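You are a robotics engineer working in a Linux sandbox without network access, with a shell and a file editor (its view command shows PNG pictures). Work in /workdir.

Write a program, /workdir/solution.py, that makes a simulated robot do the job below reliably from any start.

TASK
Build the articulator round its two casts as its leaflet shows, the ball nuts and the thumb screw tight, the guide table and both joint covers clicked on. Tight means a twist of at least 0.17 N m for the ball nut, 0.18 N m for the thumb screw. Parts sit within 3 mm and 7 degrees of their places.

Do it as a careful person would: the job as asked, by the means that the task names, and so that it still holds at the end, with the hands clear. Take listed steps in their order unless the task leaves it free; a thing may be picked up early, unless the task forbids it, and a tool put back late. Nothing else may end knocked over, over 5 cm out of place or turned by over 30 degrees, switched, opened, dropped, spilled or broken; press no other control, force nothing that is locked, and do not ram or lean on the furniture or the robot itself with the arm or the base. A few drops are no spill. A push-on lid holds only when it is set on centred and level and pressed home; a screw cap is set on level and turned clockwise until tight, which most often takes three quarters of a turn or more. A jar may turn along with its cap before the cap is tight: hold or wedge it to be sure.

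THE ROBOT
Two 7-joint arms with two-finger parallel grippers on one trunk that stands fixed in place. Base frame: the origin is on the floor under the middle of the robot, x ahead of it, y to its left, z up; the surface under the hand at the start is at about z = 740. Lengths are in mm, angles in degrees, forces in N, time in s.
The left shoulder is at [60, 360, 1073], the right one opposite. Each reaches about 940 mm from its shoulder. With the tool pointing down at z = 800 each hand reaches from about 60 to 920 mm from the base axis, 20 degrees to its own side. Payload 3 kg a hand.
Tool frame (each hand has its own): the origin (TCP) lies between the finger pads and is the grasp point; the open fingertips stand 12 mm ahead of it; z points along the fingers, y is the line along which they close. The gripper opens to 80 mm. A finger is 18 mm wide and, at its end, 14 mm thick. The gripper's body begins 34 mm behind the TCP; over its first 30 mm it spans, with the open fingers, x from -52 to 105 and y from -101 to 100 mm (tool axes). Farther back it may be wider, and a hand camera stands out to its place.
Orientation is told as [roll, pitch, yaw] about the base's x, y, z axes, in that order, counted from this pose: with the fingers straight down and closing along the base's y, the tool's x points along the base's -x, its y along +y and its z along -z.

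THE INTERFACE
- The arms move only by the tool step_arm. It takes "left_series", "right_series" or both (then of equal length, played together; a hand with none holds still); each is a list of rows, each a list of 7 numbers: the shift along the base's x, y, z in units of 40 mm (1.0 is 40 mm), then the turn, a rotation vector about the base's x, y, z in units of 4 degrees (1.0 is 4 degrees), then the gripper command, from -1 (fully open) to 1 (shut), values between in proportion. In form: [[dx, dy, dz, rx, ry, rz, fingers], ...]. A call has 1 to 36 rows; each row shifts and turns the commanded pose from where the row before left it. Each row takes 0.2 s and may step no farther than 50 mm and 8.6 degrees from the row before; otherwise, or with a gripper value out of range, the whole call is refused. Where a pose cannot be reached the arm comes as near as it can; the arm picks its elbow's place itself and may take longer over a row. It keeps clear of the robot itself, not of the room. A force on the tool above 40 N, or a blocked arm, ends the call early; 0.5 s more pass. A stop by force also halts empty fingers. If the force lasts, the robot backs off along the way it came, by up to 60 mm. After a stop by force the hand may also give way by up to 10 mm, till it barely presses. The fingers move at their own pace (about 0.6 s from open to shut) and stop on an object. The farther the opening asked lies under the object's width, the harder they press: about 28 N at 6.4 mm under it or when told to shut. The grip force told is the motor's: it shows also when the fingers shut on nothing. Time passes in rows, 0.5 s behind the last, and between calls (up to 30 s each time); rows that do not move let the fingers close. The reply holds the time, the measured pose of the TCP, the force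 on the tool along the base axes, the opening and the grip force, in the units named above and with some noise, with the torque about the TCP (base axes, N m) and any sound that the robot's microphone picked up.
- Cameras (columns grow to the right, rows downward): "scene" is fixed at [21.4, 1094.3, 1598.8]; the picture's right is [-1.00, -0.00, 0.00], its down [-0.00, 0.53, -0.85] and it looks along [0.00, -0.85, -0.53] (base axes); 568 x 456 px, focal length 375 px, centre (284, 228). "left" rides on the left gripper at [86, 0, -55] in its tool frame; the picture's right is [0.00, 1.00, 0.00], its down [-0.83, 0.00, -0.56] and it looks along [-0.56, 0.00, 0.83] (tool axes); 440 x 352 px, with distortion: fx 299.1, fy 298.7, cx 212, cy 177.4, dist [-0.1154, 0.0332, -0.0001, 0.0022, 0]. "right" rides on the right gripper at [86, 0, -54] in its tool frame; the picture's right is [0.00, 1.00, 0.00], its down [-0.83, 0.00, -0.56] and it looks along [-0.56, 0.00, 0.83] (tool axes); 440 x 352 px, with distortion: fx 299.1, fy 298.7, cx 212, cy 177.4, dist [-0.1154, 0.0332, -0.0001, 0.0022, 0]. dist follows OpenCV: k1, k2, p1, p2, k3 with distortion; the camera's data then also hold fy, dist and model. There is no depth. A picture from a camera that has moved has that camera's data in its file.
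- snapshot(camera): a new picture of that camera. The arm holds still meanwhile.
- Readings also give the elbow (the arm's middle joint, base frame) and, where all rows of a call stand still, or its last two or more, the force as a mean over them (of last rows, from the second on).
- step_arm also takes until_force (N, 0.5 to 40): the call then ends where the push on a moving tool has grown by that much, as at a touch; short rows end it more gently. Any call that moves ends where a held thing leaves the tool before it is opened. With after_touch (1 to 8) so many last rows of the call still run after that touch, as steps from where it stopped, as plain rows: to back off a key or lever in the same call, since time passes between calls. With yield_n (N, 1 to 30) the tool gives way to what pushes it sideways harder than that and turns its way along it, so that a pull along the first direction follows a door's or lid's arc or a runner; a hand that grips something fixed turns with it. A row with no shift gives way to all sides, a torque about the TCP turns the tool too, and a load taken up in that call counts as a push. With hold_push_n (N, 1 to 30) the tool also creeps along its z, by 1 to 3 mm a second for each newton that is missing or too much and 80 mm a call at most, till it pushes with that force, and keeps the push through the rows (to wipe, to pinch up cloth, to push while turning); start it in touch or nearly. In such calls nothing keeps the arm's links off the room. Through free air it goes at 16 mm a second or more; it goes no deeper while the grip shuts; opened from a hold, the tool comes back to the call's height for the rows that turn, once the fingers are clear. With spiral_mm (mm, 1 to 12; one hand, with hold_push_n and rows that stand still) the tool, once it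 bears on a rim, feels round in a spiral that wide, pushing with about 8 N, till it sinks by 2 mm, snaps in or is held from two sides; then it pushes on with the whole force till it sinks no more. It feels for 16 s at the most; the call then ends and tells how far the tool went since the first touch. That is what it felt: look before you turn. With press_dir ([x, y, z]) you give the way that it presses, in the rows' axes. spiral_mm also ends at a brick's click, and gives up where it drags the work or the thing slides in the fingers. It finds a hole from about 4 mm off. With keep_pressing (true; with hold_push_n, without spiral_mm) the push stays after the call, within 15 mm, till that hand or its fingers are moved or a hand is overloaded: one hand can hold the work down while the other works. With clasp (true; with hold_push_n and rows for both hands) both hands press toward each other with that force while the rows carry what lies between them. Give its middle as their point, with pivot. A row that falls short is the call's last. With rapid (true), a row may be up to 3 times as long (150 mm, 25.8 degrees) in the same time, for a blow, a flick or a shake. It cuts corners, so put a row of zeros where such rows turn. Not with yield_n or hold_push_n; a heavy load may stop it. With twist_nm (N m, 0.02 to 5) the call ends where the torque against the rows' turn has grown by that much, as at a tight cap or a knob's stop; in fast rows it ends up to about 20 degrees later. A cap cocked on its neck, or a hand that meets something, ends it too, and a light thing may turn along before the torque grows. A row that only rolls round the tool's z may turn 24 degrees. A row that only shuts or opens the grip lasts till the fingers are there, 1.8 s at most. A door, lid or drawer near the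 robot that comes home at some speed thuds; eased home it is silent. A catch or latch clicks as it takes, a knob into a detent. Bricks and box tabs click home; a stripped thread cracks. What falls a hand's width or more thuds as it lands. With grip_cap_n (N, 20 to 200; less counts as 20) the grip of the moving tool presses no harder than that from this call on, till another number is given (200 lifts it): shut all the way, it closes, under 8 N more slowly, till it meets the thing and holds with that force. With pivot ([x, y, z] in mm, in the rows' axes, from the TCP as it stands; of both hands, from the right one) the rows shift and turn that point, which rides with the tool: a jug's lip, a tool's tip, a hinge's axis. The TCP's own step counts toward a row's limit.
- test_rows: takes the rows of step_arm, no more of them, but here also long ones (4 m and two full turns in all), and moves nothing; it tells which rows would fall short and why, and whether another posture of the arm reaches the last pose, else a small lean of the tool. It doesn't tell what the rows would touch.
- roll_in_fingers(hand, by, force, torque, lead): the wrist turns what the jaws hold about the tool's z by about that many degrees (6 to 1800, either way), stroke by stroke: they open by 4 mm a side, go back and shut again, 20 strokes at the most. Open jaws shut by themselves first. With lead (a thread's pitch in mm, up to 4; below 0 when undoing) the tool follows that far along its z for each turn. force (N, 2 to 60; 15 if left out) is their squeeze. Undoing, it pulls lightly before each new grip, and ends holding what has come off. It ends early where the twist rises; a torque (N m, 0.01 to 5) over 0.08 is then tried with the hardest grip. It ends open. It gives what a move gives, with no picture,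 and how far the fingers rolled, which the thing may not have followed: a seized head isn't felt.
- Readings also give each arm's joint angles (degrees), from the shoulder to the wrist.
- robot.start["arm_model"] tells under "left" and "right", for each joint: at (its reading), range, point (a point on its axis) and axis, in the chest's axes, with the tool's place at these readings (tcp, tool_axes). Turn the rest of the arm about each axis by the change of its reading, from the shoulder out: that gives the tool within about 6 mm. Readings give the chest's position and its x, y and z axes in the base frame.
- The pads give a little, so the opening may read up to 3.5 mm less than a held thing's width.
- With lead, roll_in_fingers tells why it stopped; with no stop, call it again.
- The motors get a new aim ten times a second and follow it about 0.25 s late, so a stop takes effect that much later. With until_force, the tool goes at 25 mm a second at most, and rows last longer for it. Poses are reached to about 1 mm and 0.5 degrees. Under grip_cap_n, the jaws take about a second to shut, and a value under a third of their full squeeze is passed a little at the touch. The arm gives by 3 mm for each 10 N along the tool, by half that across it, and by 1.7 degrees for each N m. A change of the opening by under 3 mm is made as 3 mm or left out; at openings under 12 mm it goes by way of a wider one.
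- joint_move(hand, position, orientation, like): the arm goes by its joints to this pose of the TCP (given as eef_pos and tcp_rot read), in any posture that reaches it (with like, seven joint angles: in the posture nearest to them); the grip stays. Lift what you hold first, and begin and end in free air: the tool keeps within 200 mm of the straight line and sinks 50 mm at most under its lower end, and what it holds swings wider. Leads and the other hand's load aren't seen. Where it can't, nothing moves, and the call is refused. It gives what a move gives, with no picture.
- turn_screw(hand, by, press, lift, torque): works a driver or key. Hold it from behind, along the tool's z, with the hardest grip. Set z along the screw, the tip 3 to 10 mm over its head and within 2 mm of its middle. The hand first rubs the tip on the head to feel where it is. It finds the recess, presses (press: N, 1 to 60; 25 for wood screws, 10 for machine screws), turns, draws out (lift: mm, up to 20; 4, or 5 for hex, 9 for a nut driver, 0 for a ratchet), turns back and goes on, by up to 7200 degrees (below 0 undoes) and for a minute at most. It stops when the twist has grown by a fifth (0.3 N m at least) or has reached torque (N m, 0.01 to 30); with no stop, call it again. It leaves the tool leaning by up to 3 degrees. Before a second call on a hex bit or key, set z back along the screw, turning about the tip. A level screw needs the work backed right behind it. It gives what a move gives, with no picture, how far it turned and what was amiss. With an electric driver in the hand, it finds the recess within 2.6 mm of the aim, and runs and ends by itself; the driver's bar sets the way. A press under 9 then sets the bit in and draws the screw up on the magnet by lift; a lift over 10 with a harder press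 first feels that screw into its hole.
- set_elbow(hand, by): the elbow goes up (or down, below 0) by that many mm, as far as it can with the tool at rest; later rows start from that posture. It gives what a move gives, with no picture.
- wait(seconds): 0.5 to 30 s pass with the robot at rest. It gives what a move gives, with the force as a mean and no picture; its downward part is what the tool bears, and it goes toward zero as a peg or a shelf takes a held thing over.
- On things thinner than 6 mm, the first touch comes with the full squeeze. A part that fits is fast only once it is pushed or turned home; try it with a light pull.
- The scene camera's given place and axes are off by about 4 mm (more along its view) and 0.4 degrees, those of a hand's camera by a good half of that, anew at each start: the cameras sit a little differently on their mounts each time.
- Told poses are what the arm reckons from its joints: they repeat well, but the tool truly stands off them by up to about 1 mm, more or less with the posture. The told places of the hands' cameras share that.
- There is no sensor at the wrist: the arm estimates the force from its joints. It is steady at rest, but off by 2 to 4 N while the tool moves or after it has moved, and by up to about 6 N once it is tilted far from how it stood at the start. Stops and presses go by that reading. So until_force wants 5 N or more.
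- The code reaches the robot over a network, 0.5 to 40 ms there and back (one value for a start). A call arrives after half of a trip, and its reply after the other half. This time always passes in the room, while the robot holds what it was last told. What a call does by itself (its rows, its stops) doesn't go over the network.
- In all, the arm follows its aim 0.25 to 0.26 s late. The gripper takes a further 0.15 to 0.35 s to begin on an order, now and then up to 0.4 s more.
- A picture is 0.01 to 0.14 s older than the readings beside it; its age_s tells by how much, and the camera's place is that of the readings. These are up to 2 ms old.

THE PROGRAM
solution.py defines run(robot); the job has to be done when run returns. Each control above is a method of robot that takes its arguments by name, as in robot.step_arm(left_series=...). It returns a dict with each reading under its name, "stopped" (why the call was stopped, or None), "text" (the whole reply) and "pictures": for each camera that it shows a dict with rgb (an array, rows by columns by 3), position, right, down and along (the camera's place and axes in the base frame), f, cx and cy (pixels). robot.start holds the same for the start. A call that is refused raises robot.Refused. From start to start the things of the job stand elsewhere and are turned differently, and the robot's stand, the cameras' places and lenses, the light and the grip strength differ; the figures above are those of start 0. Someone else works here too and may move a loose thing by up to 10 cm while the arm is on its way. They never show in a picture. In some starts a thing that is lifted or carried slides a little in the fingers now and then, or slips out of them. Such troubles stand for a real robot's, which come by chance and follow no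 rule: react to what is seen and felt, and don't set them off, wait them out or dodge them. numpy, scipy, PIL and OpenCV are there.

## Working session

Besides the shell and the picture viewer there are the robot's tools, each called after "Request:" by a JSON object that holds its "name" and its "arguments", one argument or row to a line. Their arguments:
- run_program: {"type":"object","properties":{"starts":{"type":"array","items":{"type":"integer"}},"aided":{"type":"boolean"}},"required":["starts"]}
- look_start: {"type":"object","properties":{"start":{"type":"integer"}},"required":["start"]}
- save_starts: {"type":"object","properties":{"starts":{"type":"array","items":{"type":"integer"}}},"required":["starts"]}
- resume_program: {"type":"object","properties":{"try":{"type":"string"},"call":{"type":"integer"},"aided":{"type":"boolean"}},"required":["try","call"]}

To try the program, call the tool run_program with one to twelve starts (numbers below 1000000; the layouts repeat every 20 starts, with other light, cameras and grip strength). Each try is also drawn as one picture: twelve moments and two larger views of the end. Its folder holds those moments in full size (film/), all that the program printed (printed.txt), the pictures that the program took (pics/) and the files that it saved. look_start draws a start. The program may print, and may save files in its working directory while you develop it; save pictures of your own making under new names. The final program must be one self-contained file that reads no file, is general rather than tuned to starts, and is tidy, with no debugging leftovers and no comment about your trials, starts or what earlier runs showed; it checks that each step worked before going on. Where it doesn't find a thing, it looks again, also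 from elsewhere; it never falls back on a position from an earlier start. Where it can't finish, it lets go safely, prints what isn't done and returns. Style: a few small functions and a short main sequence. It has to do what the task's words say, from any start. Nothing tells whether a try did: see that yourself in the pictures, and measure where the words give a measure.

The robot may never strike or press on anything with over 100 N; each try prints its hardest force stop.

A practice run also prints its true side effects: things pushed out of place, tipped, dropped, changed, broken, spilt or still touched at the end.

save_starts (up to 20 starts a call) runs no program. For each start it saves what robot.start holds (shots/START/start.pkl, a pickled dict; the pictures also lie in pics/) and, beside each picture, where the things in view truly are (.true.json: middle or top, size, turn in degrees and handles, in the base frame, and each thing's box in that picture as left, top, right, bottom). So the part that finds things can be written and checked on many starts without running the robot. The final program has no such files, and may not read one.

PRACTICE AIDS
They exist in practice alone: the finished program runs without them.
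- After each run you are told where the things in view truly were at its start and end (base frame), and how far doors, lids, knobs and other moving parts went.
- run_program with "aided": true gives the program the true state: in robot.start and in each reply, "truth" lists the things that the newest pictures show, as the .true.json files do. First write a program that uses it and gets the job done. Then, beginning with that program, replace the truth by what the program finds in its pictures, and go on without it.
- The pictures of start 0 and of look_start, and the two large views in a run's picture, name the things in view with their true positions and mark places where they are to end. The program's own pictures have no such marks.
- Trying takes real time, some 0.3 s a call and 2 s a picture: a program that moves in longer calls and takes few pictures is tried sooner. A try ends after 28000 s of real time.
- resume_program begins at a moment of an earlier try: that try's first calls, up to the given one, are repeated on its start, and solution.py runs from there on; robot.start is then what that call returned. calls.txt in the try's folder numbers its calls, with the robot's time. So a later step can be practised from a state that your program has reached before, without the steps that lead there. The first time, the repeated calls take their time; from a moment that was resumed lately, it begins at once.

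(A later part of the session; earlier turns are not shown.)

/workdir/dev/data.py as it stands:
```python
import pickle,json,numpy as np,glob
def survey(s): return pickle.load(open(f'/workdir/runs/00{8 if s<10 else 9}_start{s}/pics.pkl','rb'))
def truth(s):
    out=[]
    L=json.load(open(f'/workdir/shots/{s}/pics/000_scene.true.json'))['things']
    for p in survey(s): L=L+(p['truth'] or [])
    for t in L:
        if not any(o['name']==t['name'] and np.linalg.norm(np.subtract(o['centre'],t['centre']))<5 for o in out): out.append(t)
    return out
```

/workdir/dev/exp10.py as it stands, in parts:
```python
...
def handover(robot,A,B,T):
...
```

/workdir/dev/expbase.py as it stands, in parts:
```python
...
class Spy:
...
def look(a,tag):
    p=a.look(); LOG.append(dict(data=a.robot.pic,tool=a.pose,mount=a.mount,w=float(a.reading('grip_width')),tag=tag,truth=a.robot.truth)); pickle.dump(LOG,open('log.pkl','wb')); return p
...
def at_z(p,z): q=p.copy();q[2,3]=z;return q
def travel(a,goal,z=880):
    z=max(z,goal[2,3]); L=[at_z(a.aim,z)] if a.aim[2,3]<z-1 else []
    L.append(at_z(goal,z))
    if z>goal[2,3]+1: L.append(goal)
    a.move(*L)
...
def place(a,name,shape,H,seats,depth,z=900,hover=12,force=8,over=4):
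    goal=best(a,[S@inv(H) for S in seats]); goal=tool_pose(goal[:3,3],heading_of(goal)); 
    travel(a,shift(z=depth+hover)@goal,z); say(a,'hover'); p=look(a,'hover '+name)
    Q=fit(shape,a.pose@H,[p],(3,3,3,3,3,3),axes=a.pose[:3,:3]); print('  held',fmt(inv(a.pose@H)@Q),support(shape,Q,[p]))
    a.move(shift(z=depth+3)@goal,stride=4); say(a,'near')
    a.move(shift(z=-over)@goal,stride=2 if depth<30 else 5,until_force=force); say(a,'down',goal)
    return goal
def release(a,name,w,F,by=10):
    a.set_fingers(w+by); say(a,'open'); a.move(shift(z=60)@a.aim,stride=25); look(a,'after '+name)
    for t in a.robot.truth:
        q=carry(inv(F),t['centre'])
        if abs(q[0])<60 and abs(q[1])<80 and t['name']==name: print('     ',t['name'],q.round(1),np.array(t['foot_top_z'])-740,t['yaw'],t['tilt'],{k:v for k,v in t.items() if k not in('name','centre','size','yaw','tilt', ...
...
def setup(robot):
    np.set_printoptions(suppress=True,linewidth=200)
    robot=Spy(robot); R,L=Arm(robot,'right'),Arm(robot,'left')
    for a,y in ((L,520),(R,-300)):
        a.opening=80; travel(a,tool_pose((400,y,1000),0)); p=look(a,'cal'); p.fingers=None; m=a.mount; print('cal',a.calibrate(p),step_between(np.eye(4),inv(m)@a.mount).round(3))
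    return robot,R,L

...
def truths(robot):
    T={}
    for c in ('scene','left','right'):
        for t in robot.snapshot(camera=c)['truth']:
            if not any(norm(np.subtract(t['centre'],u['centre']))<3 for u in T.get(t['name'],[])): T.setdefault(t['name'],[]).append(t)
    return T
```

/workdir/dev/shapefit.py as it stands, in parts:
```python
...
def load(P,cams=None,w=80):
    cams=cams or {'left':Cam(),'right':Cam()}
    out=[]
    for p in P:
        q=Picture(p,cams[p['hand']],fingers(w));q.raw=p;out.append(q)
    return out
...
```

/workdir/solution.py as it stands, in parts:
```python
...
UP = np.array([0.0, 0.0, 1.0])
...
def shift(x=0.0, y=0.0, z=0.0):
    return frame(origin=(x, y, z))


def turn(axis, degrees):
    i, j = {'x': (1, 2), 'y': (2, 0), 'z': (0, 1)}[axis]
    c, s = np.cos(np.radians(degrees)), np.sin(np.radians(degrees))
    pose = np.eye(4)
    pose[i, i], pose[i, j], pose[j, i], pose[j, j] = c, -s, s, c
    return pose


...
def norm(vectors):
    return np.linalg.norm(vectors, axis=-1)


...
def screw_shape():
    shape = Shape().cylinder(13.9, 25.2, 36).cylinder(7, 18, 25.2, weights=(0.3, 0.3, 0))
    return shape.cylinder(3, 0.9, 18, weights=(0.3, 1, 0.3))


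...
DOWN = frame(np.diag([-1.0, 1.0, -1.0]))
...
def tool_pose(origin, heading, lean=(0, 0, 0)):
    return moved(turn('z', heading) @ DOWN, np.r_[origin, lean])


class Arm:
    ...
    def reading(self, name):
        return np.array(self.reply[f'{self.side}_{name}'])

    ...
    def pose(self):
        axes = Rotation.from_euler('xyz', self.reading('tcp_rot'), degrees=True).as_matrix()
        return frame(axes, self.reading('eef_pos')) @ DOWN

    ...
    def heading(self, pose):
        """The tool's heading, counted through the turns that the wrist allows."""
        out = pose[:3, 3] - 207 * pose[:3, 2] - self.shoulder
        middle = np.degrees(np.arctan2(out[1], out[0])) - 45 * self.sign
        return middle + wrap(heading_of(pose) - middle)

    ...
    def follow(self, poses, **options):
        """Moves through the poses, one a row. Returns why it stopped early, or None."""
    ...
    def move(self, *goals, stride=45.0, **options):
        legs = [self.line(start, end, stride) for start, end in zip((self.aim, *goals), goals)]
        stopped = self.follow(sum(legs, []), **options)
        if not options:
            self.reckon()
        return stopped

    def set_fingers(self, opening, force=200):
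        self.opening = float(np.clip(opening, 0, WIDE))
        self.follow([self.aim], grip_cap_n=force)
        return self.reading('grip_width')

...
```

```bash
cd /workdir
grep -v "^   #" runs/026_start4/printed.txt | cut -c1-170 | sed -n 22,36p; tail -16 runs/026_start4/calls.txt
```

```text
  [36] down 535.7 d [-0.5 -0.4  1.6] F [-0.1  0.6  1.1] T [-0.06 -0.14 -0.05] w 26.4 33.1
[37] start 535.7 hd 211 z 877.0 w 26.4 (-26.0, 842.0, 1) (-118.0, 740.0) (-123.0, 802.0) (-124.0, 835.0) (-118.0, 845.0) Fz 1.1 T -0.05
[40] 270 False 541.0 hd -59 z 876.1 w 26.4 (64.0, 842.0, 1) (-118.0, 740.0) (-126.0, 802.0) (-129.0, 835.0) (-118.0, 845.0) Fz 0.8 T 0.08
[47] 540 False 551.1 hd -59 z 875.3 w 26.4 (154.0, 841.0, 0) (-118.0, 740.0) (-126.0, 802.0) (-129.0, 835.0) (-118.0, 844.0) Fz 2.4 T -0.2
[54] 811 False 561.2 hd -59 z 873.9 w 26.4 (-116.0, 840.0, 0) (-118.0, 740.0) (-127.0, 802.0) (-129.0, 835.0) (-118.0, 844.0) Fz 3.8 T 0.04
[61] 1081 False 572.5 hd -59 z 873.9 w 26.4 (-26.0, 839.0, 0) (-118.0, 740.0) (-127.0, 802.0) (-130.0, 835.0) (-118.0, 844.0) Fz 1.7 T 0.09
[68] 1351 False 582.2 hd -59 z 873.1 w 26.4 (64.0, 839.0, 0) (-118.0, 740.0) (-127.0, 802.0) (-130.0, 835.0) (-118.0, 844.0) Fz 1.2 T -0.05
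[75] 1621 False 591.9 hd -59 z 871.7 w 26.4 (154.0, 838.0, 0) (-118.0, 740.0) (-127.0, 802.0) (-130.0, 835.0) (-118.0, 844.0) Fz 0.4 T 0.11
[82] 1750 False 601.4 hd 82 z 871.3 w 26.4 (25.0, 838.0, 0) (-118.0, 740.0) (-127.0, 802.0) (-130.0, 835.0) (-118.0, 844.0) Fz 2.1 T -0.1
[85] 1780 False 603.4 hd 52 z 871.3 w 26.4 (-5.0, 837.0, 0) (-118.0, 740.0) (-127.0, 802.0) (-130.0, 835.0) (-118.0, 844.0) Fz 2.8 T 0.24
[88] 1810 False 605.3 hd 22 z 871.1 w 26.4 (-34.0, 837.0, 0) (-118.0, 740.0) (-127.0, 802.0) (-130.0, 835.0) (-118.0, 844.0) Fz 1.7 T 0.09
[91] 1840 False 607.2 hd -8 z 871.2 w 26.4 (-65.0, 837.0, 0) (-118.0, 740.0) (-127.0, 802.0) (-130.0, 835.0) (-118.0, 844.0) Fz 2.2 T 0.03
[94] 1870 False 609.1 hd -38 z 871.1 w 26.4 (-94.0, 837.0, 0) (-118.0, 740.0) (-127.0, 802.0) (-130.0, 835.0) (-118.0, 844.0) Fz 2.0 T -0.06
[97] 1891 False 611.1 hd -59 z 871.0 w 26.4 (-115.0, 837.0, 0) (-118.0, 740.0) (-127.0, 802.0) (-130.0, 835.0) (-118.0, 844.0) Fz 3.2 T 0.06
[104] 1921 False 619.0 hd 181 z 870.7 w 26.4 (-145.0, 837.0, 0) (-118.0, 740.0) (-127.0, 802.0) (-130.0, 835.0) (-118.0, 844.0) Fz 1.8 T 0.15
482 641.2 s step_arm
483 641.9 s step_arm
484 643.1 s step_arm
485 643.1 s snapshot
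486 643.9 s step_arm
487 644.9 s step_arm
488 644.9 s snapshot
489 645.8 s step_arm
490 646.7 s step_arm
491 646.7 s snapshot
492 647.9 s step_arm
493 649.4 s step_arm
494 649.4 s snapshot
495 649.5 s snapshot
496 649.5 s snapshot
497 649.5 s snapshot
```

```bash
cd /workdir; cat > dev/exp12.py <<'E'
def run(robot):
    np.set_printoptions(suppress=True,linewidth=200)
    robot=Spy(robot); a=Arm(robot,'right'); a.opening=0; h0=a.heading(a.pose)
    def st(tag):
        T={t['name']:t for t in robot.snapshot(camera='right')['truth']}; g=lambda n:T[n]['yaw'] if n in T else np.nan; f=g('lower articulator frame')
        print(tag,f'{h0-a.heading(a.pose):.0f} frame {f} rel',*[g(n)-f for n in ('mounted lower cast','wax bite record','mounted upper cast','upper mounting plate','upper articulator frame')],'screw-red',g('thumb screw')-g('upper mounting plate'),'Fz',a.reading('ft_force')[2],'T',a.reading('torque')[2])
    st('0')
    for k in range(10): a.follow([a.aim@turn('z',3)]); st('cw')
    for k in range(10): a.follow([a.aim@turn('z',-3)]); st('ccw')
    a.follow([a.aim@shift(z=4)])
    for k in range(10): a.follow([a.aim@turn('z',5)]); st('cw push')
    a.follow([a.aim@shift(z=-4)])
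    for k in range(10): a.follow([a.aim@turn('z',-3)]); st('ccw')
E
cat src/[1-4]*.py dev/expbase.py dev/exp12.py > solution.py
```

```text
(no output)
```

Request:
{"name": "resume_program", "arguments": {
  "try": "026_start4",
  "call": 484,
  "aided": true
}}

```text
start 4: the program ran to its end; ended at 676 s after 85 calls; force stops 0; side effects: ar screw is still touched; picture: runs/027_start4/film.png
truly, at the start (base frame, mm): lower articulator frame middle [581.0, -52.0, 791.0], turned -94.0 degrees; articulator pillar middle [680.0, -227.0, 799.0], turned -94.0 degrees; articulator pillar middle [677.0, -277.0, 799.0], turned -94.0 degrees; articulator crossbar middle [661.0, 125.0, 745.0], turned -87.0 degrees; lower mounting plate middle [727.0, -106.0, 747.0], turned -133.0 degrees; mounted lower cast middle [585.0, -194.0, 757.0], turned -74.0 degrees; wax bite record middle [430.0, 10.0, 744.0], turned 138.0 degrees; mounted upper cast middle [571.0, -293.0, 759.0], turned -97.0 degrees; upper mounting plate middle [481.0, -297.0, 745.0], turned -141.0 degrees; upper articulator frame middle [541.0, 161.0, 745.0], turned -90.0 degrees; incisal pin middle [673.0, -325.0, 804.0], turned -94.0 degrees; ball nut middle [281.0, 144.0, 752.0], turned 43.0 degrees; ball nut middle [437.0, -89.0, 752.0], turned -42.0 degrees; incisal guide table middle [692.0, 188.0, 749.0], turned -126.0 degrees; thumb screw middle [768.0, 130.0, 758.0], turned -33.0 degrees; joint cover middle [403.0, 123.0, 747.0], turned 119.0 degrees
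truly, at the end (base frame, mm): lower articulator frame middle [593.0, -32.0, 791.0], turned -120.0 degrees; articulator pillar middle [623.0, -114.0, 790.0], turned -95.0 degrees; articulator pillar middle [679.0, -18.0, 790.0], turned -156.0 degrees; mounted upper cast middle [599.0, -36.0, 822.0], turned -130.0 degrees; upper mounting plate middle [600.0, -37.0, 840.0], turned -132.0 degrees; upper articulator frame middle [594.0, -33.0, 850.0], turned -120.0 degrees; incisal pin middle [537.0, 0.0, 827.0], turned -80.0 degrees; ball nut middle [679.0, -19.0, 846.0], turned -109.0 degrees; ball nut middle [623.0, -114.0, 845.0], turned 140.0 degrees; incisal guide table middle [537.0, 1.0, 758.0], turned -172.0 degrees; thumb screw middle [600.0, -36.0, 855.0], turned -64.0 degrees; joint cover middle [403.0, 123.0, 747.0], turned 119.0 degrees; joint cover middle [477.0, -161.0, 747.0], turned 93.0 degrees; screw rack middle [730.0, 60.0, 753.0], turned -90.0 degrees; articulator leaflet middle [881.0, -40.0, 873.0], turned -90.0 degrees; pillar rack middle [677.0, -277.0, 763.0], turned -94.0 degrees
-1.0 screw-red 55.0 Fz 1.7 T 0.44
cw 30 frame -120.0 rel nan nan -10.0 -13.0 -1.0 screw-red 54.0 Fz 1.8 T 0.41
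ccw 28 frame -120.0 rel nan nan -10.0 -12.0 0.0 screw-red 55.0 Fz 2.4 T -0.42
ccw 25 frame -120.0 rel nan nan -10.0 -12.0 0.0 screw-red 58.0 Fz 2.6 T -0.46
ccw 22 frame -120.0 rel nan nan -10.0 -12.0 0.0 screw-red 61.0 Fz 2.8 T -0.53
ccw 19 frame -120.0 rel nan nan -10.0 -12.0 0.0 screw-red 64.0 Fz 2.4 T -0.22
ccw 16 frame -120.0 rel nan nan -10.0 -12.0 0.0 screw-red 67.0 Fz 3.2 T -0.37
ccw 13 frame -120.0 rel nan nan -10.0 -12.0 0.0 screw-red 70.0 Fz 4.1 T -0.31
ccw 10 frame -120.0 rel nan -7.0 -10.0 -12.0 0.0 screw-red 73.0 Fz 3.2 T -0.23
ccw 7 frame -120.0 rel nan -7.0 -10.0 -12.0 0.0 screw-red 76.0 Fz 3.3 T -0.14
ccw 4 frame -120.0 rel nan -7.0 -10.0 -12.0 0.0 screw-red 79.0 Fz 2.0 T -0.14
ccw 1 frame -120.0 rel -5.0 -7.0 -10.0 -12.0 0.0 screw-red 82.0 Fz 3.2 T -0.3
cw push 5 frame -120.0 rel nan -8.0 -10.0 -13.0 -1.0 screw-red 79.0 Fz 11.6 T 0.28
cw push 10 frame -120.0 rel nan -8.0 -10.0 -13.0 -1.0 screw-red 74.0 Fz 11.1 T 0.11
cw push 15 frame -120.0 rel nan nan -10.0 -13.0 -1.0 screw-red 69.0 Fz 11.1 T 0.18
cw push 20 frame -120.0 rel nan nan -10.0 -13.0 -1.0 screw-red 66.0 Fz 9.8 T 0.11
cw push 25 frame -120.0 rel nan nan -10.0 -13.0 -1.0 screw-red 63.0 Fz 9.8 T 0.39
cw push 30 frame -120.0 rel nan nan -10.0 -13.0 -1.0 screw-red 59.0 Fz 9.9 T 0.61
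cw push 34 frame -120.0 rel nan nan -10.0 -13.0 -1.0 screw-red 55.0 Fz 11.1 T 0.52
cw push 40 frame -120.0 rel nan nan -10.0 -13.0 -1.0 screw-red 52.0 Fz 9.8 T 0.41
cw push 44 frame -120.0 rel nan -8.0 -10.0 -13.0 -1.0 screw-red 49.0 Fz 10.7 T 0.47
cw push 50 frame -120.0 rel nan -8.0 -10.0 -13.0 -1.0 screw-red 48.0 Fz 10.6 T 0.49
ccw 48 frame -121.0 rel nan -7.0 -9.0 -11.0 1.0 screw-red 48.0 Fz 3.5 T -0.47
ccw 45 frame -121.0 rel nan -7.0 -9.0 -11.0 1.0 screw-red 49.0 Fz 3.3 T -0.49
ccw 42 frame -120.0 rel nan -8.0 -10.0 -12.0 0.0 screw-red 50.0 Fz 2.8 T -0.34
ccw 39 frame -120.0 rel nan nan -10.0 -12.0 0.0 screw-red 51.0 Fz 2.1 T -0.16
ccw 36 frame -120.0 rel nan nan -10.0 -12.0 0.0 screw-red 54.0 Fz 2.8 T -0.24
ccw 33 frame -120.0 rel nan nan -10.0 -12.0 0.0 screw-red 57.0 Fz 4.5 T -0.31
ccw 30 frame -120.0 rel nan nan -10.0 -12.0 0.0 screw-red 60.0 Fz 4.7 T -0.19
ccw 27 frame -120.0 rel nan nan -10.0 -12.0 0.0 screw-red 62.0 Fz 3.8 T -0.15
ccw 24 frame -120.0 rel nan nan -10.0 -12.0 0.0 screw-red 66.0 Fz 4.0 T -0.3
ccw 21 frame -120.0 rel nan nan -10.0 -12.0 0.0 screw-red 68.0 Fz 4.2 T -0.2
```

```bash
cd /workdir; head -12 runs/027_start4/printed.txt; python -c "
import json;print([t for t in json.load(open('shots/4/pics/000_scene.true.json')).items() if t[0]!='things'])"; ls shots/4 shots/4/pics start0/pics runs/027_start4
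```

```text
0 0 frame -118.0 rel -5.0 -7.0 -9.0 -12.0 -1.0 screw-red 75.0 Fz 1.0 T 0.07
cw 3 frame -118.0 rel nan -7.0 -9.0 -13.0 -1.0 screw-red 73.0 Fz 1.2 T 0.1
cw 6 frame -118.0 rel nan -7.0 -9.0 -13.0 -1.0 screw-red 70.0 Fz 1.7 T 0.24
cw 9 frame -118.0 rel nan -7.0 -10.0 -13.0 -1.0 screw-red 67.0 Fz 2.3 T 0.38
cw 12 frame -119.0 rel nan nan -9.0 -12.0 0.0 screw-red 65.0 Fz 1.6 T 0.37
cw 15 frame -119.0 rel nan nan -9.0 -12.0 0.0 screw-red 62.0 Fz 2.1 T 0.42
cw 18 frame -119.0 rel nan nan -9.0 -12.0 0.0 screw-red 58.0 Fz 1.5 T 0.37
cw 21 frame -119.0 rel nan nan -9.0 -12.0 0.0 screw-red 56.0 Fz 1.9 T 0.37
cw 24 frame -120.0 rel nan nan -10.0 -13.0 -1.0 screw-red 56.0 Fz 1.1 T 0.48
cw 27 frame -120.0 rel nan nan -10.0 -13.0 -1.0 screw-red 55.0 Fz 1.7 T 0.44
cw 30 frame -120.0 rel nan nan -10.0 -13.0 -1.0 screw-red 54.0 Fz 1.8 T 0.41
ccw 28 frame -120.0 rel nan nan -10.0 -12.0 0.0 screw-red 55.0 Fz 2.4 T -0.42
[('time_s', 0.0)]
runs/027_start4:
calls.txt
film
film.png
pics
printed.txt
solution.py

shots/4:
pics
start.pkl

shots/4/pics:
000_left.json
000_left.png
000_left.true.json
000_right.json
000_right.png
000_right.true.json
000_scene.json
000_scene.png
000_scene.true.json

start0/pics:
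000_left.json
000_left.png
000_right.json
000_right.png
000_scene.json
000_scene.png
```

View /workdir/runs/027_start4/film.png

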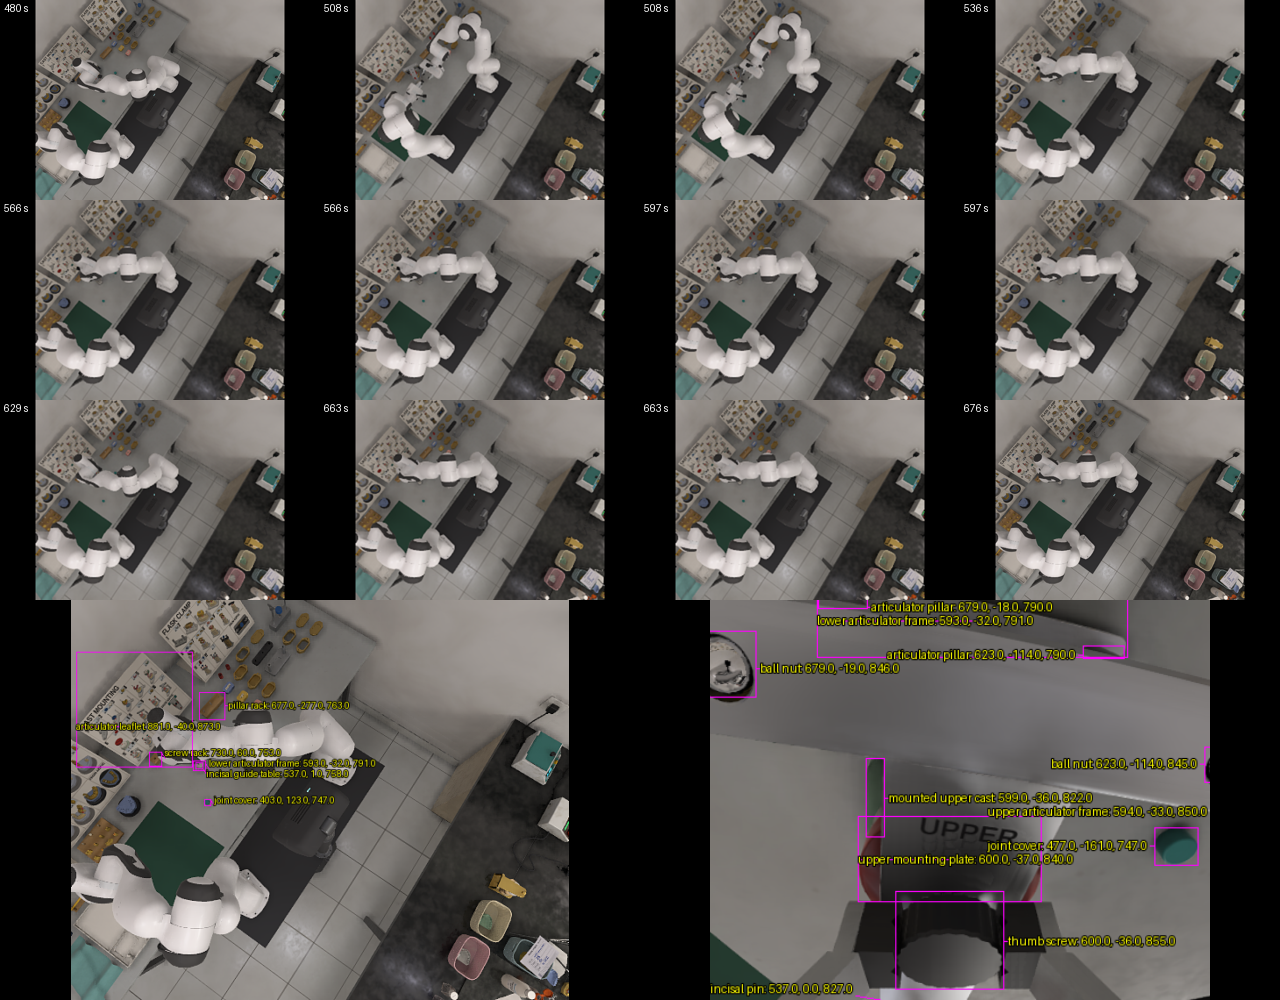

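```bash
cd /workdir
sed '/^def run/,$d' dev/exp10.py > dev/exp13.py; cat >> dev/exp13.py <<'E'
def run(robot):
    np.set_printoptions(suppress=True,linewidth=200)
    robot=Spy(robot); R=Arm(robot,'right'); R.move(at_z(R.aim,1000)); robot.start.update(R.reply); robot.start['pictures']={}
    robot,R,L=setup(robot.r); T=truths(robot)
    F=shift(599.5,-34.6,740)@turn('z',-118.1)
    travel(R,tool_pose((400,-400,1000),0))
    H=handover(robot,L,R,T); H=shift(z=H[2,3])@DOWN; a=R
    out=F[:3,3]-a.shoulder; mid=np.degrees(np.arctan2(out[1],out[0]))-45*a.sign; hi,lo=mid+135,mid-135
    goal=place(R,'screw',screw_shape(),H,[shift(*F[:2,3],740+102)@turn('z',hi)],12,z=980,over=6)
    f0=st(a,'start'); P=a.pose[:3,3].copy(); done=0
    def roll(by,step=23):
        n=int(np.ceil(abs(by)/step)); return [a.aim@turn('z',by*k/n) for k in range(1,n+1)]
    def level(d): a.follow([tool_pose(P-UP*(done/360+d),a.heading(a.aim))])
    for k in range(40):
        by=min(a.heading(a.aim)-lo,max(1950-done,60)); h=a.heading(a.pose)
        level(5); s=a.follow(roll(by,23 if by>60 else 8),twist_nm=.25); done+=h-a.heading(a.pose); f=st(a,f'{done:.0f} {bool(s)}')
        if s or a.reading('torque')[2]>.25:
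            level(5); Ts=[]
            while len(Ts)<12:
                a.follow(roll(5)); done+=5; Ts.append(float(a.reading('torque')[2]))
                if len(Ts)>=3 and not .12<np.mean(Ts[-3:])<.3: break
            st(a,f'fine {Ts}')
            if np.mean(Ts[-3:])>.2: break
        if a.heading(a.aim)-lo<10:
            level(0); a.set_fingers(38); a.follow(roll(a.heading(a.aim)-hi)); a.set_fingers(0)
            if k==2: a.follow(roll(-6)); st(a,'back')
    level(0); release(R,'thumb screw',28,F)
    for t in sum(truths(robot).values(),[]):
        if norm((t['centre']-F[:3,3])[:2])<15: print(t['name'],t['yaw'],t['foot_top_z'])
E
cat src/[1-4]*.py dev/expbase.py dev/exp13.py > solution.py
```

```text
(no output)
```

Request:
{"name": "resume_program", "arguments": {
  "try": "023_start4",
  "call": 348,
  "aided": true
}}

```text
start 4: the program ran to its end; ended at 665 s after 156 calls; force stops 0; side effects: none; picture: runs/028_start4/film.png
truly, at the start (base frame, mm): lower articulator frame middle [581.0, -52.0, 791.0], turned -94.0 degrees; articulator pillar middle [680.0, -227.0, 799.0], turned -94.0 degrees; articulator pillar middle [677.0, -277.0, 799.0], turned -94.0 degrees; articulator crossbar middle [661.0, 125.0, 745.0], turned -87.0 degrees; lower mounting plate middle [727.0, -106.0, 747.0], turned -133.0 degrees; mounted lower cast middle [585.0, -194.0, 757.0], turned -74.0 degrees; wax bite record middle [430.0, 10.0, 744.0], turned 138.0 degrees; mounted upper cast middle [571.0, -293.0, 759.0], turned -97.0 degrees; upper mounting plate middle [481.0, -297.0, 745.0], turned -141.0 degrees; upper articulator frame middle [541.0, 161.0, 745.0], turned -90.0 degrees; incisal pin middle [673.0, -325.0, 804.0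], turned -94.0 degrees; ball nut middle [281.0, 144.0, 752.0], turned 43.0 degrees; ball nut middle [437.0, -89.0, 752.0], turned -42.0 degrees; incisal guide table middle [692.0, 188.0, 749.0], turned -126.0 degrees; thumb screw middle [768.0, 130.0, 758.0], turned -33.0 degrees; joint cover middle [403.0, 123.0, 747.0], turned 119.0 degrees
truly, at the end (base frame, mm): lower articulator frame middle [593.0, -31.0, 791.0], turned -118.0 degrees; mounted lower cast middle [599.0, -34.0, 783.0], turned -122.0 degrees; wax bite record middle [599.0, -33.0, 801.0], turned -124.0 degrees; mounted upper cast middle [600.0, -34.0, 821.0], turned -124.0 degrees; upper mounting plate middle [601.0, -34.0, 840.0], turned -122.0 degrees; upper articulator frame middle [594.0, -31.0, 850.0], turned -119.0 degrees; incisal pin middle [537.0, 0.0, 827.0], turned -78.0 degrees; ball nut middle [679.0, -14.0, 846.0], turned -106.0 degrees; ball nut middle [627.0, -111.0, 845.0], turned 142.0 degrees; incisal guide table middle [536.0, -1.0, 758.0], turned -170.0 degrees; thumb screw middle [601.0, -34.0, 855.0], turned 37.0 degrees; joint cover middle [403.0, 123.0, 747.0], turned 119.0 degrees; joint cover middle [477.0, -161.0, 747.0], turned 93.0 degrees; screw rack middle [730.0, 60.0, 753.0], turned -90.0 degrees; articulator leaflet middle [881.0, -40.0, 873.0], turned -90.0 degrees; pillar rack middle [677.0, -277.0, 763.0], turned -94.0 degrees
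0, 0) (-118.0, 740.0) (-126.0, 802.0) (-125.0, 835.0) (-118.0, 844.0) Fz 9.0 T 0.04
[102] 2015 False 617.6 hd 91 z 873.5 w 26.4 (124.0, 838.0, 0) (-118.0, 740.0) (-126.0, 802.0) (-125.0, 835.0) (-118.0, 844.0) Fz 10.3 T -0.22
   # 104 step_arm ['stopped in row 3 (right hand): the torque grew by the amount asked; the commanded pose is now the measured one']
[105] 2021 True 619.3 hd 85 z 873.5 w 26.4 (117.0, 838.0, 0) (-118.0, 740.0) (-123.0, 802.0) (-121.0, 835.0) (-118.0, 844.0) Fz 1.4 T -0.02
[110] fine [-0.06, -0.14, 0.09] 622.3 hd 70 z 873.5 w 26.4 (102.0, 837.0, 0) (-118.0, 740.0) (-123.0, 802.0) (-121.0, 835.0) (-118.0, 844.0) Fz 9.2 T 0.09
[113] 2096 False 625.3 hd 10 z 873.2 w 26.4 (42.0, 837.0, 0) (-118.0, 740.0) (-124.0, 802.0) (-121.0, 835.0) (-118.0, 844.0) Fz 11.4 T -0.06
[116] 2157 False 629.0 hd -50 z 873.3 w 26.4 (-18.0, 837.0, 0) (-118.0, 740.0) (-124.0, 802.0) (-121.0, 835.0) (-118.0, 844.0) Fz 10.5 T 0.14
[123] 2217 False 637.9 hd 151 z 873.3 w 26.4 (-78.0, 837.0, 0) (-118.0, 740.0) (-124.0, 802.0) (-122.0, 835.0) (-118.0, 844.0) Fz 9.6 T -0.1
[126] 2276 False 641.6 hd 91 z 873.1 w 26.4 (-138.0, 837.0, 0) (-118.0, 740.0) (-124.0, 802.0) (-122.0, 835.0) (-118.0, 844.0) Fz 10.3 T -0.02
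[129] 2336 False 644.5 hd 31 z 873.0 w 26.4 (162.0, 837.0, 0) (-118.0, 740.0) (-124.0, 802.0) (-122.0, 835.0) (-118.0, 844.0) Fz 10.7 T -0.01
[132] 2396 False 647.9 hd -29 z 873.0 w 26.4 (102.0, 836.0, 0) (-118.0, 740.0) (-124.0, 802.0) (-122.0, 835.0) (-118.0, 844.0) Fz 8.9 T -0.06
[135] 2426 False 650.4 hd -59 z 873.0 w 26.4 (72.0, 836.0, 1) (-118.0, 740.0) (-124.0, 802.0) (-122.0, 835.0) (-118.0, 844.0) Fz 8.4 T 0.03
   # 141 step_arm ['stopped in row 4 (right hand): the torque grew by the amount asked; the commanded pose is now the measured one']
[142] 2449 True 658.6 hd 188 z 872.2 w 26.4 (49.0, 837.0, 0) (-118.0, 740.0) (-124.0, 802.0) (-121.0, 835.0) (-117.0, 844.0) Fz 0.5 T -0.3
[147] fine [0.28, 0.3, 0.32] 661.6 hd 174 z 872.2 w 26.4 (37.0, 836.0, 1) (-118.0, 740.0) (-124.0, 802.0) (-122.0, 835.0) (-119.0, 844.0) Fz 8.8 T 0.32
  [149] open 663.5 d [0.9 0.  0. ] F [-0.8  0.5 -0.7] T [0.06 0.06 0.12] w 38.5 0.0
      thumb screw [ -1.2   1.  115. ] [ 97. 133.] 37.0 0 {}
lower articulator frame -118.0 [740.0, 842.0]
mounted lower cast -122.0 [766.0, 799.0]
wax bite record -124.0 [796.0, 805.0]
mounted upper cast -124.0 [802.0, 840.0]
upper mounting plate -122.0 [835.0, 845.0]
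upper articulator frame -119.0 [844.0, 855.0]
thumb screw 37.0 [837.0, 873.0]
```

```bash
cd /workdir; grep -v "^   #" runs/028_start4/printed.txt | cut -c1-170 | sed -n 22,38p
```

```text
  [36] down 535.1 d [ 0.2 -0.4  3.4] F [-0.3  0.2  1.3] T [0.09 0.08 0.15] w 26.4 33.1
[37] start 535.1 hd 211 z 879.1 w 26.4 (-25.0, 844.0, 1) (-118.0, 740.0) (-123.0, 802.0) (-123.0, 835.0) (-118.0, 844.0) Fz 1.3 T 0.15
[40] 270 False 538.8 hd -59 z 876.9 w 26.4 (65.0, 842.0, 1) (-118.0, 740.0) (-124.0, 802.0) (-124.0, 835.0) (-118.0, 845.0) Fz 6.9 T -0.07
[47] 539 False 548.9 hd -59 z 877.5 w 26.4 (155.0, 842.0, 0) (-118.0, 740.0) (-125.0, 802.0) (-125.0, 835.0) (-118.0, 844.0) Fz 9.0 T -0.07
[54] 810 False 559.0 hd -59 z 876.4 w 26.4 (-115.0, 841.0, 0) (-118.0, 740.0) (-125.0, 802.0) (-125.0, 835.0) (-118.0, 844.0) Fz 8.4 T -0.23
[60] back 565.7 hd 217 z 876.9 w 26.4 (-110.0, 841.0, 0) (-118.0, 740.0) (-125.0, 802.0) (-123.0, 835.0) (-118.0, 844.0) Fz 0.0 T 0.0
[63] 1085 False 569.8 hd -58 z 875.8 w 26.4 (-25.0, 840.0, 0) (-118.0, 740.0) (-126.0, 802.0) (-125.0, 835.0) (-118.0, 844.0) Fz 7.1 T -0.04
[70] 1355 False 581.1 hd -59 z 875.5 w 26.4 (64.0, 839.0, 0) (-118.0, 740.0) (-126.0, 802.0) (-126.0, 835.0) (-118.0, 844.0) Fz 7.6 T 0.0
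[77] 1413 True 589.2 hd 154 z 875.4 w 26.4 (7.0, 839.0, 0) (-118.0, 740.0) (-126.0, 802.0) (-123.0, 835.0) (-118.0, 844.0) Fz 0.8 T 0.01
[82] fine [0.0, -0.1, 0.02] 592.2 hd 138 z 875.2 w 26.4 (-9.0, 839.0, 0) (-118.0, 740.0) (-126.0, 802.0) (-123.0, 835.0) (-118.0, 844.0) Fz 10.0 T 0.02
[85] 1625 False 595.7 hd -59 z 874.5 w 26.4 (154.0, 839.0, 0) (-118.0, 740.0) (-126.0, 802.0) (-123.0, 835.0) (-118.0, 844.0) Fz 9.5 T 0.1
[92] 1895 False 605.6 hd -59 z 873.7 w 26.4 (-116.0, 838.0, 0) (-118.0, 740.0) (-126.0, 802.0) (-125.0, 835.0) (-118.0, 844.0) Fz 9.4 T -0.14
[99] 1955 False 614.7 hd 151 z 873.7 w 26.4 (-177.0, 838.0, 0) (-118.0, 740.0) (-126.0, 802.0) (-125.0, 835.0) (-118.0, 844.0) Fz 9.0 T 0.04
[102] 2015 False 617.6 hd 91 z 873.5 w 26.4 (124.0, 838.0, 0) (-118.0, 740.0) (-126.0, 802.0) (-125.0, 835.0) (-118.0, 844.0) Fz 10.3 T -0.22
[105] 2021 True 619.3 hd 85 z 873.5 w 26.4 (117.0, 838.0, 0) (-118.0, 740.0) (-123.0, 802.0) (-121.0, 835.0) (-118.0, 844.0) Fz 1.4 T -0.02
[110] fine [-0.06, -0.14, 0.09] 622.3 hd 70 z 873.5 w 26.4 (102.0, 837.0, 0) (-118.0, 740.0) (-123.0, 802.0) (-121.0, 835.0) (-118.0, 844.0) Fz 9.2 T 0.09
[113] 2096 False 625.3 hd 10 z 873.2 w 26.4 (42.0, 837.0, 0) (-118.0, 740.0) (-124.0, 802.0) (-121.0, 835.0) (-118.0, 844.0) Fz 11.4 T -0.06
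```

```bash
cd /workdir
cat dev/calall.py | head -40; cat dev/sheet.py; python - <<'E'
import sys;sys.path.insert(0,'dev')
from data import *
P=survey(0)
for p in P[:22:3]: print({k:(v if k not in('rgb','truth','pose') else '.') for k,v in p.items() if k in ('tag','hand','position','along')},p['pose'][0])
print(P[0].keys())
E
```

```text
from shapefit import *
exec(open('/workdir/src/20_parts.py').read())
SH={'lower articulator frame':lower_frame_shape(),'upper articulator frame':upper_frame_shape(),'articulator crossbar':crossbar_shape(),'lower mounting plate':lower_plate_shape(),'upper mounting plate':upper_plate_shape(),'mounted lower cast':lower_cast_shape(),'mounted upper cast':upper_cast_shape(),'wax bite record':wax_shape(),'ball nut':nut_shape(),'joint cover':cover_shape(),'incisal guide table':guide_shape()}
DY={'lower articulator frame':7.5,'upper articulator frame':6.5}
if __name__=='__main__':
    out={}
    for s in range(20):
        for h in ('left','right'):
            P=load([p for p in survey(s) if p['hand']==h])
            objs=[dict(build=(lambda p,n=t['name']:SH[n]),pose=tpose(t,DY.get(t['name'],0)),pics=P) for t in truth(s) if t['name'] in SH and t['tilt']==0 and t['foot_top_z'][0]==740 and 'wax' not in t['name'] and 'lower cast' not in t['name']]
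            bundle(objs,{},iters=(10,8,6,4,3,2,1.5,1.5),verbose=False)
            M=np.mean([inv(frame(p.raw['pose'][1],p.raw['pose'][0]))@p.told for p in P],0)
            out[s,h]=P[0].camera.correction,M; d=step_between(np.eye(4),P[0].camera.correction)
            print(s,h,d[:3].round(2),np.degrees(d[3:]).round(2),M[:3,3].round(2),round(np.mean([o['rms'] for o in objs]),2),flush=True)
    pickle.dump(out,open('dev/calall.pkl','wb'))
import sys,pickle,cv2,numpy as np
def sheet(ims,out,cols=2,f=2,rot=True,labels=None):
    o=[]
    for k,i in enumerate(ims):
        i=np.ascontiguousarray(i[::-1,::-1] if rot else i)
        i=cv2.resize(i,None,fx=f,fy=f,interpolation=cv2.INTER_CUBIC if f>=1 else cv2.INTER_AREA)
        if labels: cv2.putText(i,str(labels[k]),(5,18),0,0.6,(0,255,255),2)
        o.append(i)
    while len(o)%cols: o.append(o[0]*0)
    cv2.imwrite(out,np.vstack([np.hstack(o[i:i+cols]) for i in range(0,len(o),cols)]))
if __name__=='__main__':
    P=pickle.load(open(sys.argv[1],'rb'))
    idx=eval('list('+sys.argv[2]+')')
    sheet([P[i]['rgb'][...,::-1] for i in idx],'v/a.png',int(sys.argv[3]),float(sys.argv[4]),labels=[f"{i} {P[i].get('tag','')}" for i in idx])
{'position': array([ 379.6, -430.1, 1056.1]), 'along': array([ 0.1621,  0.0051, -0.9867]), 'tag': 'survey', 'hand': 'right'} [ 433.8 -429.6  969.5]
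{'position': array([ 590.3, -109.6, 1055. ]), 'along': array([ 0.3332,  0.007 , -0.9428]), 'tag': 'survey', 'hand': 'right'} [ 659.  -109.4  979.5]
{'position': array([534.6, -10.8, 951.5]), 'along': array([ 0.1915, -0.5306, -0.8257]), 'tag': 'cal', 'hand': 'right'} [563.4 -91.9 896.2]
{'position': array([ 580.2, -270.3,  951.7]), 'along': array([ 4.000e-04,  5.615e-01, -8.275e-01]), 'tag': 'cal', 'hand': 'right'} [ 579.7 -184.9  895.9]
{'position': array([ 380.5,   98.6, 1054.8]), 'along': array([ 0.1592,  0.007 , -0.9872]), 'tag': 'survey', 'hand': 'left'} [434.5  99.8 969.3]
{'position': array([ 589.9,   99. , 1054. ]), 'along': array([ 0.3321, -0.003 , -0.9432]), 'tag': 'survey', 'hand': 'left'} [658.2  99.5 979.2]
{'position': array([ 345.6, -137.2,  920.5]), 'along': array([ 0.8138, -0.0076, -0.5811]), 'tag': 'cal', 'hand': 'left'} [ 444.1 -137.1  898.9]
{'position': array([ 715.1, -136.9,  948.9]), 'along': array([-0.5602,  0.0022, -0.8284]), 'tag': 'cal', 'hand': 'left'} [ 629.  -136.2  894.4]
dict_keys(['position', 'right', 'down', 'along', 'f', 'cx', 'cy', 'fy', 'dist', 'model', 'age_s', 'rgb', 'tag', 'hand', 'pose', 'truth'])
```

```bash
cd /workdir; cat > dev/exp14.py <<'E'
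def run(robot):
    np.set_printoptions(suppress=True,linewidth=200)
    robot=Spy(robot); R,L=Arm(robot,'right'),Arm(robot,'left')
    park=lambda a:tool_pose((400,520*a.sign,1000),0)
    for a in (L,R): a.move(park(a))
    for a,ys in ((L,(290,150,10)),(R,(-440,-280,-130))):
        for x,z,h,lean in ((424,970,0,24),(670,980,0,14),(758,975,180,-20)):
            for y in ys: a.move(tool_pose((x,y,z),h,(0,np.radians(lean),0))); look(a,'survey '+a.side)
            ys=ys[::-1]
        a.move(park(a)); look(a,'park '+a.side)
E
cat src/[1-4]*.py dev/expbase.py dev/exp14.py > solution.py; python - <<'E'
import pickle
for s in range(20):
    d=pickle.load(open(f'/workdir/shots/{s}/start.pkl','rb')); print(s,d['left_eef_pos'],d['right_eef_pos'],d['left_tcp_rot'],d['chest position'])
E
```

```text
0 [481.1, 60.4, 1038.4] [515.5, -335.9, 1020.2] [0.0, 0.1, -0.1] [-0.1, -0.0, 1073.1]
1 [539.4, 405.4, 1038.9] [511.3, -96.4, 1057.1] [0.0, 0.0, 0.0] [-0.1, 0.0, 1073.1]
2 [528.4, 239.9, 1076.2] [631.7, -273.4, 982.3] [0.0, 0.0, 0.0] [-0.1, 0.0, 1072.9]
3 [489.4, 242.7, 1090.2] [564.4, -185.9, 1039.0] [0.0, 0.1, 0.1] [-0.0, -0.1, 1073.2]
4 [550.9, 319.5, 1004.1] [614.4, -226.2, 1073.4] [0.1, -0.1, -0.1] [-0.1, -0.2, 1072.8]
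5 [490.4, 175.6, 1050.9] [538.8, -273.5, 1053.0] [0.0, 0.1, 0.0] [0.0, -0.1, 1072.8]
6 [534.5, 155.1, 983.0] [517.6, -297.5, 1059.1] [0.2, -0.1, -0.3] [0.1, -0.1, 1073.0]
7 [534.7, 312.4, 1040.1] [605.0, -157.9, 1016.7] [0.0, 0.0, -0.1] [0.1, -0.0, 1073.1]
8 [573.3, 286.7, 1045.8] [610.4, -200.7, 1019.8] [0.0, 0.0, 0.0] [-0.1, 0.1, 1073.0]
9 [652.1, 143.4, 1045.4] [495.1, -331.1, 1015.2] [0.0, 0.0, 0.0] [0.0, 0.1, 1072.9]
10 [489.1, 167.2, 1086.2] [484.0, -190.8, 1024.5] [0.0, -0.1, -0.1] [0.1, -0.1, 1073.0]
11 [613.0, 217.5, 1049.9] [585.2, -171.9, 1028.1] [0.1, 0.0, -0.2] [-0.2, -0.0, 1073.1]
12 [516.3, 106.2, 1039.2] [545.5, -373.8, 1040.4] [0.0, 0.0, -0.1] [0.0, -0.0, 1073.0]
13 [526.9, 306.7, 1077.1] [613.5, -163.1, 1081.0] [0.0, 0.0, 0.0] [-0.1, 0.1, 1072.9]
14 [548.2, 269.0, 1048.0] [498.7, -163.6, 1051.7] [0.0, 0.0, 0.0] [0.0, -0.0, 1072.9]
15 [525.8, 156.8, 1042.8] [572.2, -306.7, 1040.4] [0.0, 0.0, -0.1] [-0.0, 0.0, 1072.9]
16 [408.6, 41.2, 1080.1] [432.1, -340.6, 1005.8] [-0.1, 0.0, 0.0] [-0.1, -0.1, 1073.0]
17 [579.6, 107.5, 1065.3] [525.6, -312.9, 1080.9] [0.0, 0.0, 0.0] [0.1, 0.1, 1072.8]
18 [584.2, 97.9, 984.5] [564.9, -355.5, 1066.6] [0.0, -0.1, 0.0] [0.0, 0.1, 1072.9]
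19 [612.1, 170.5, 1000.0] [326.3, -684.5, 1009.5] [0.0, 0.0, 0.0] [0.0, -0.0, 1072.9]
```

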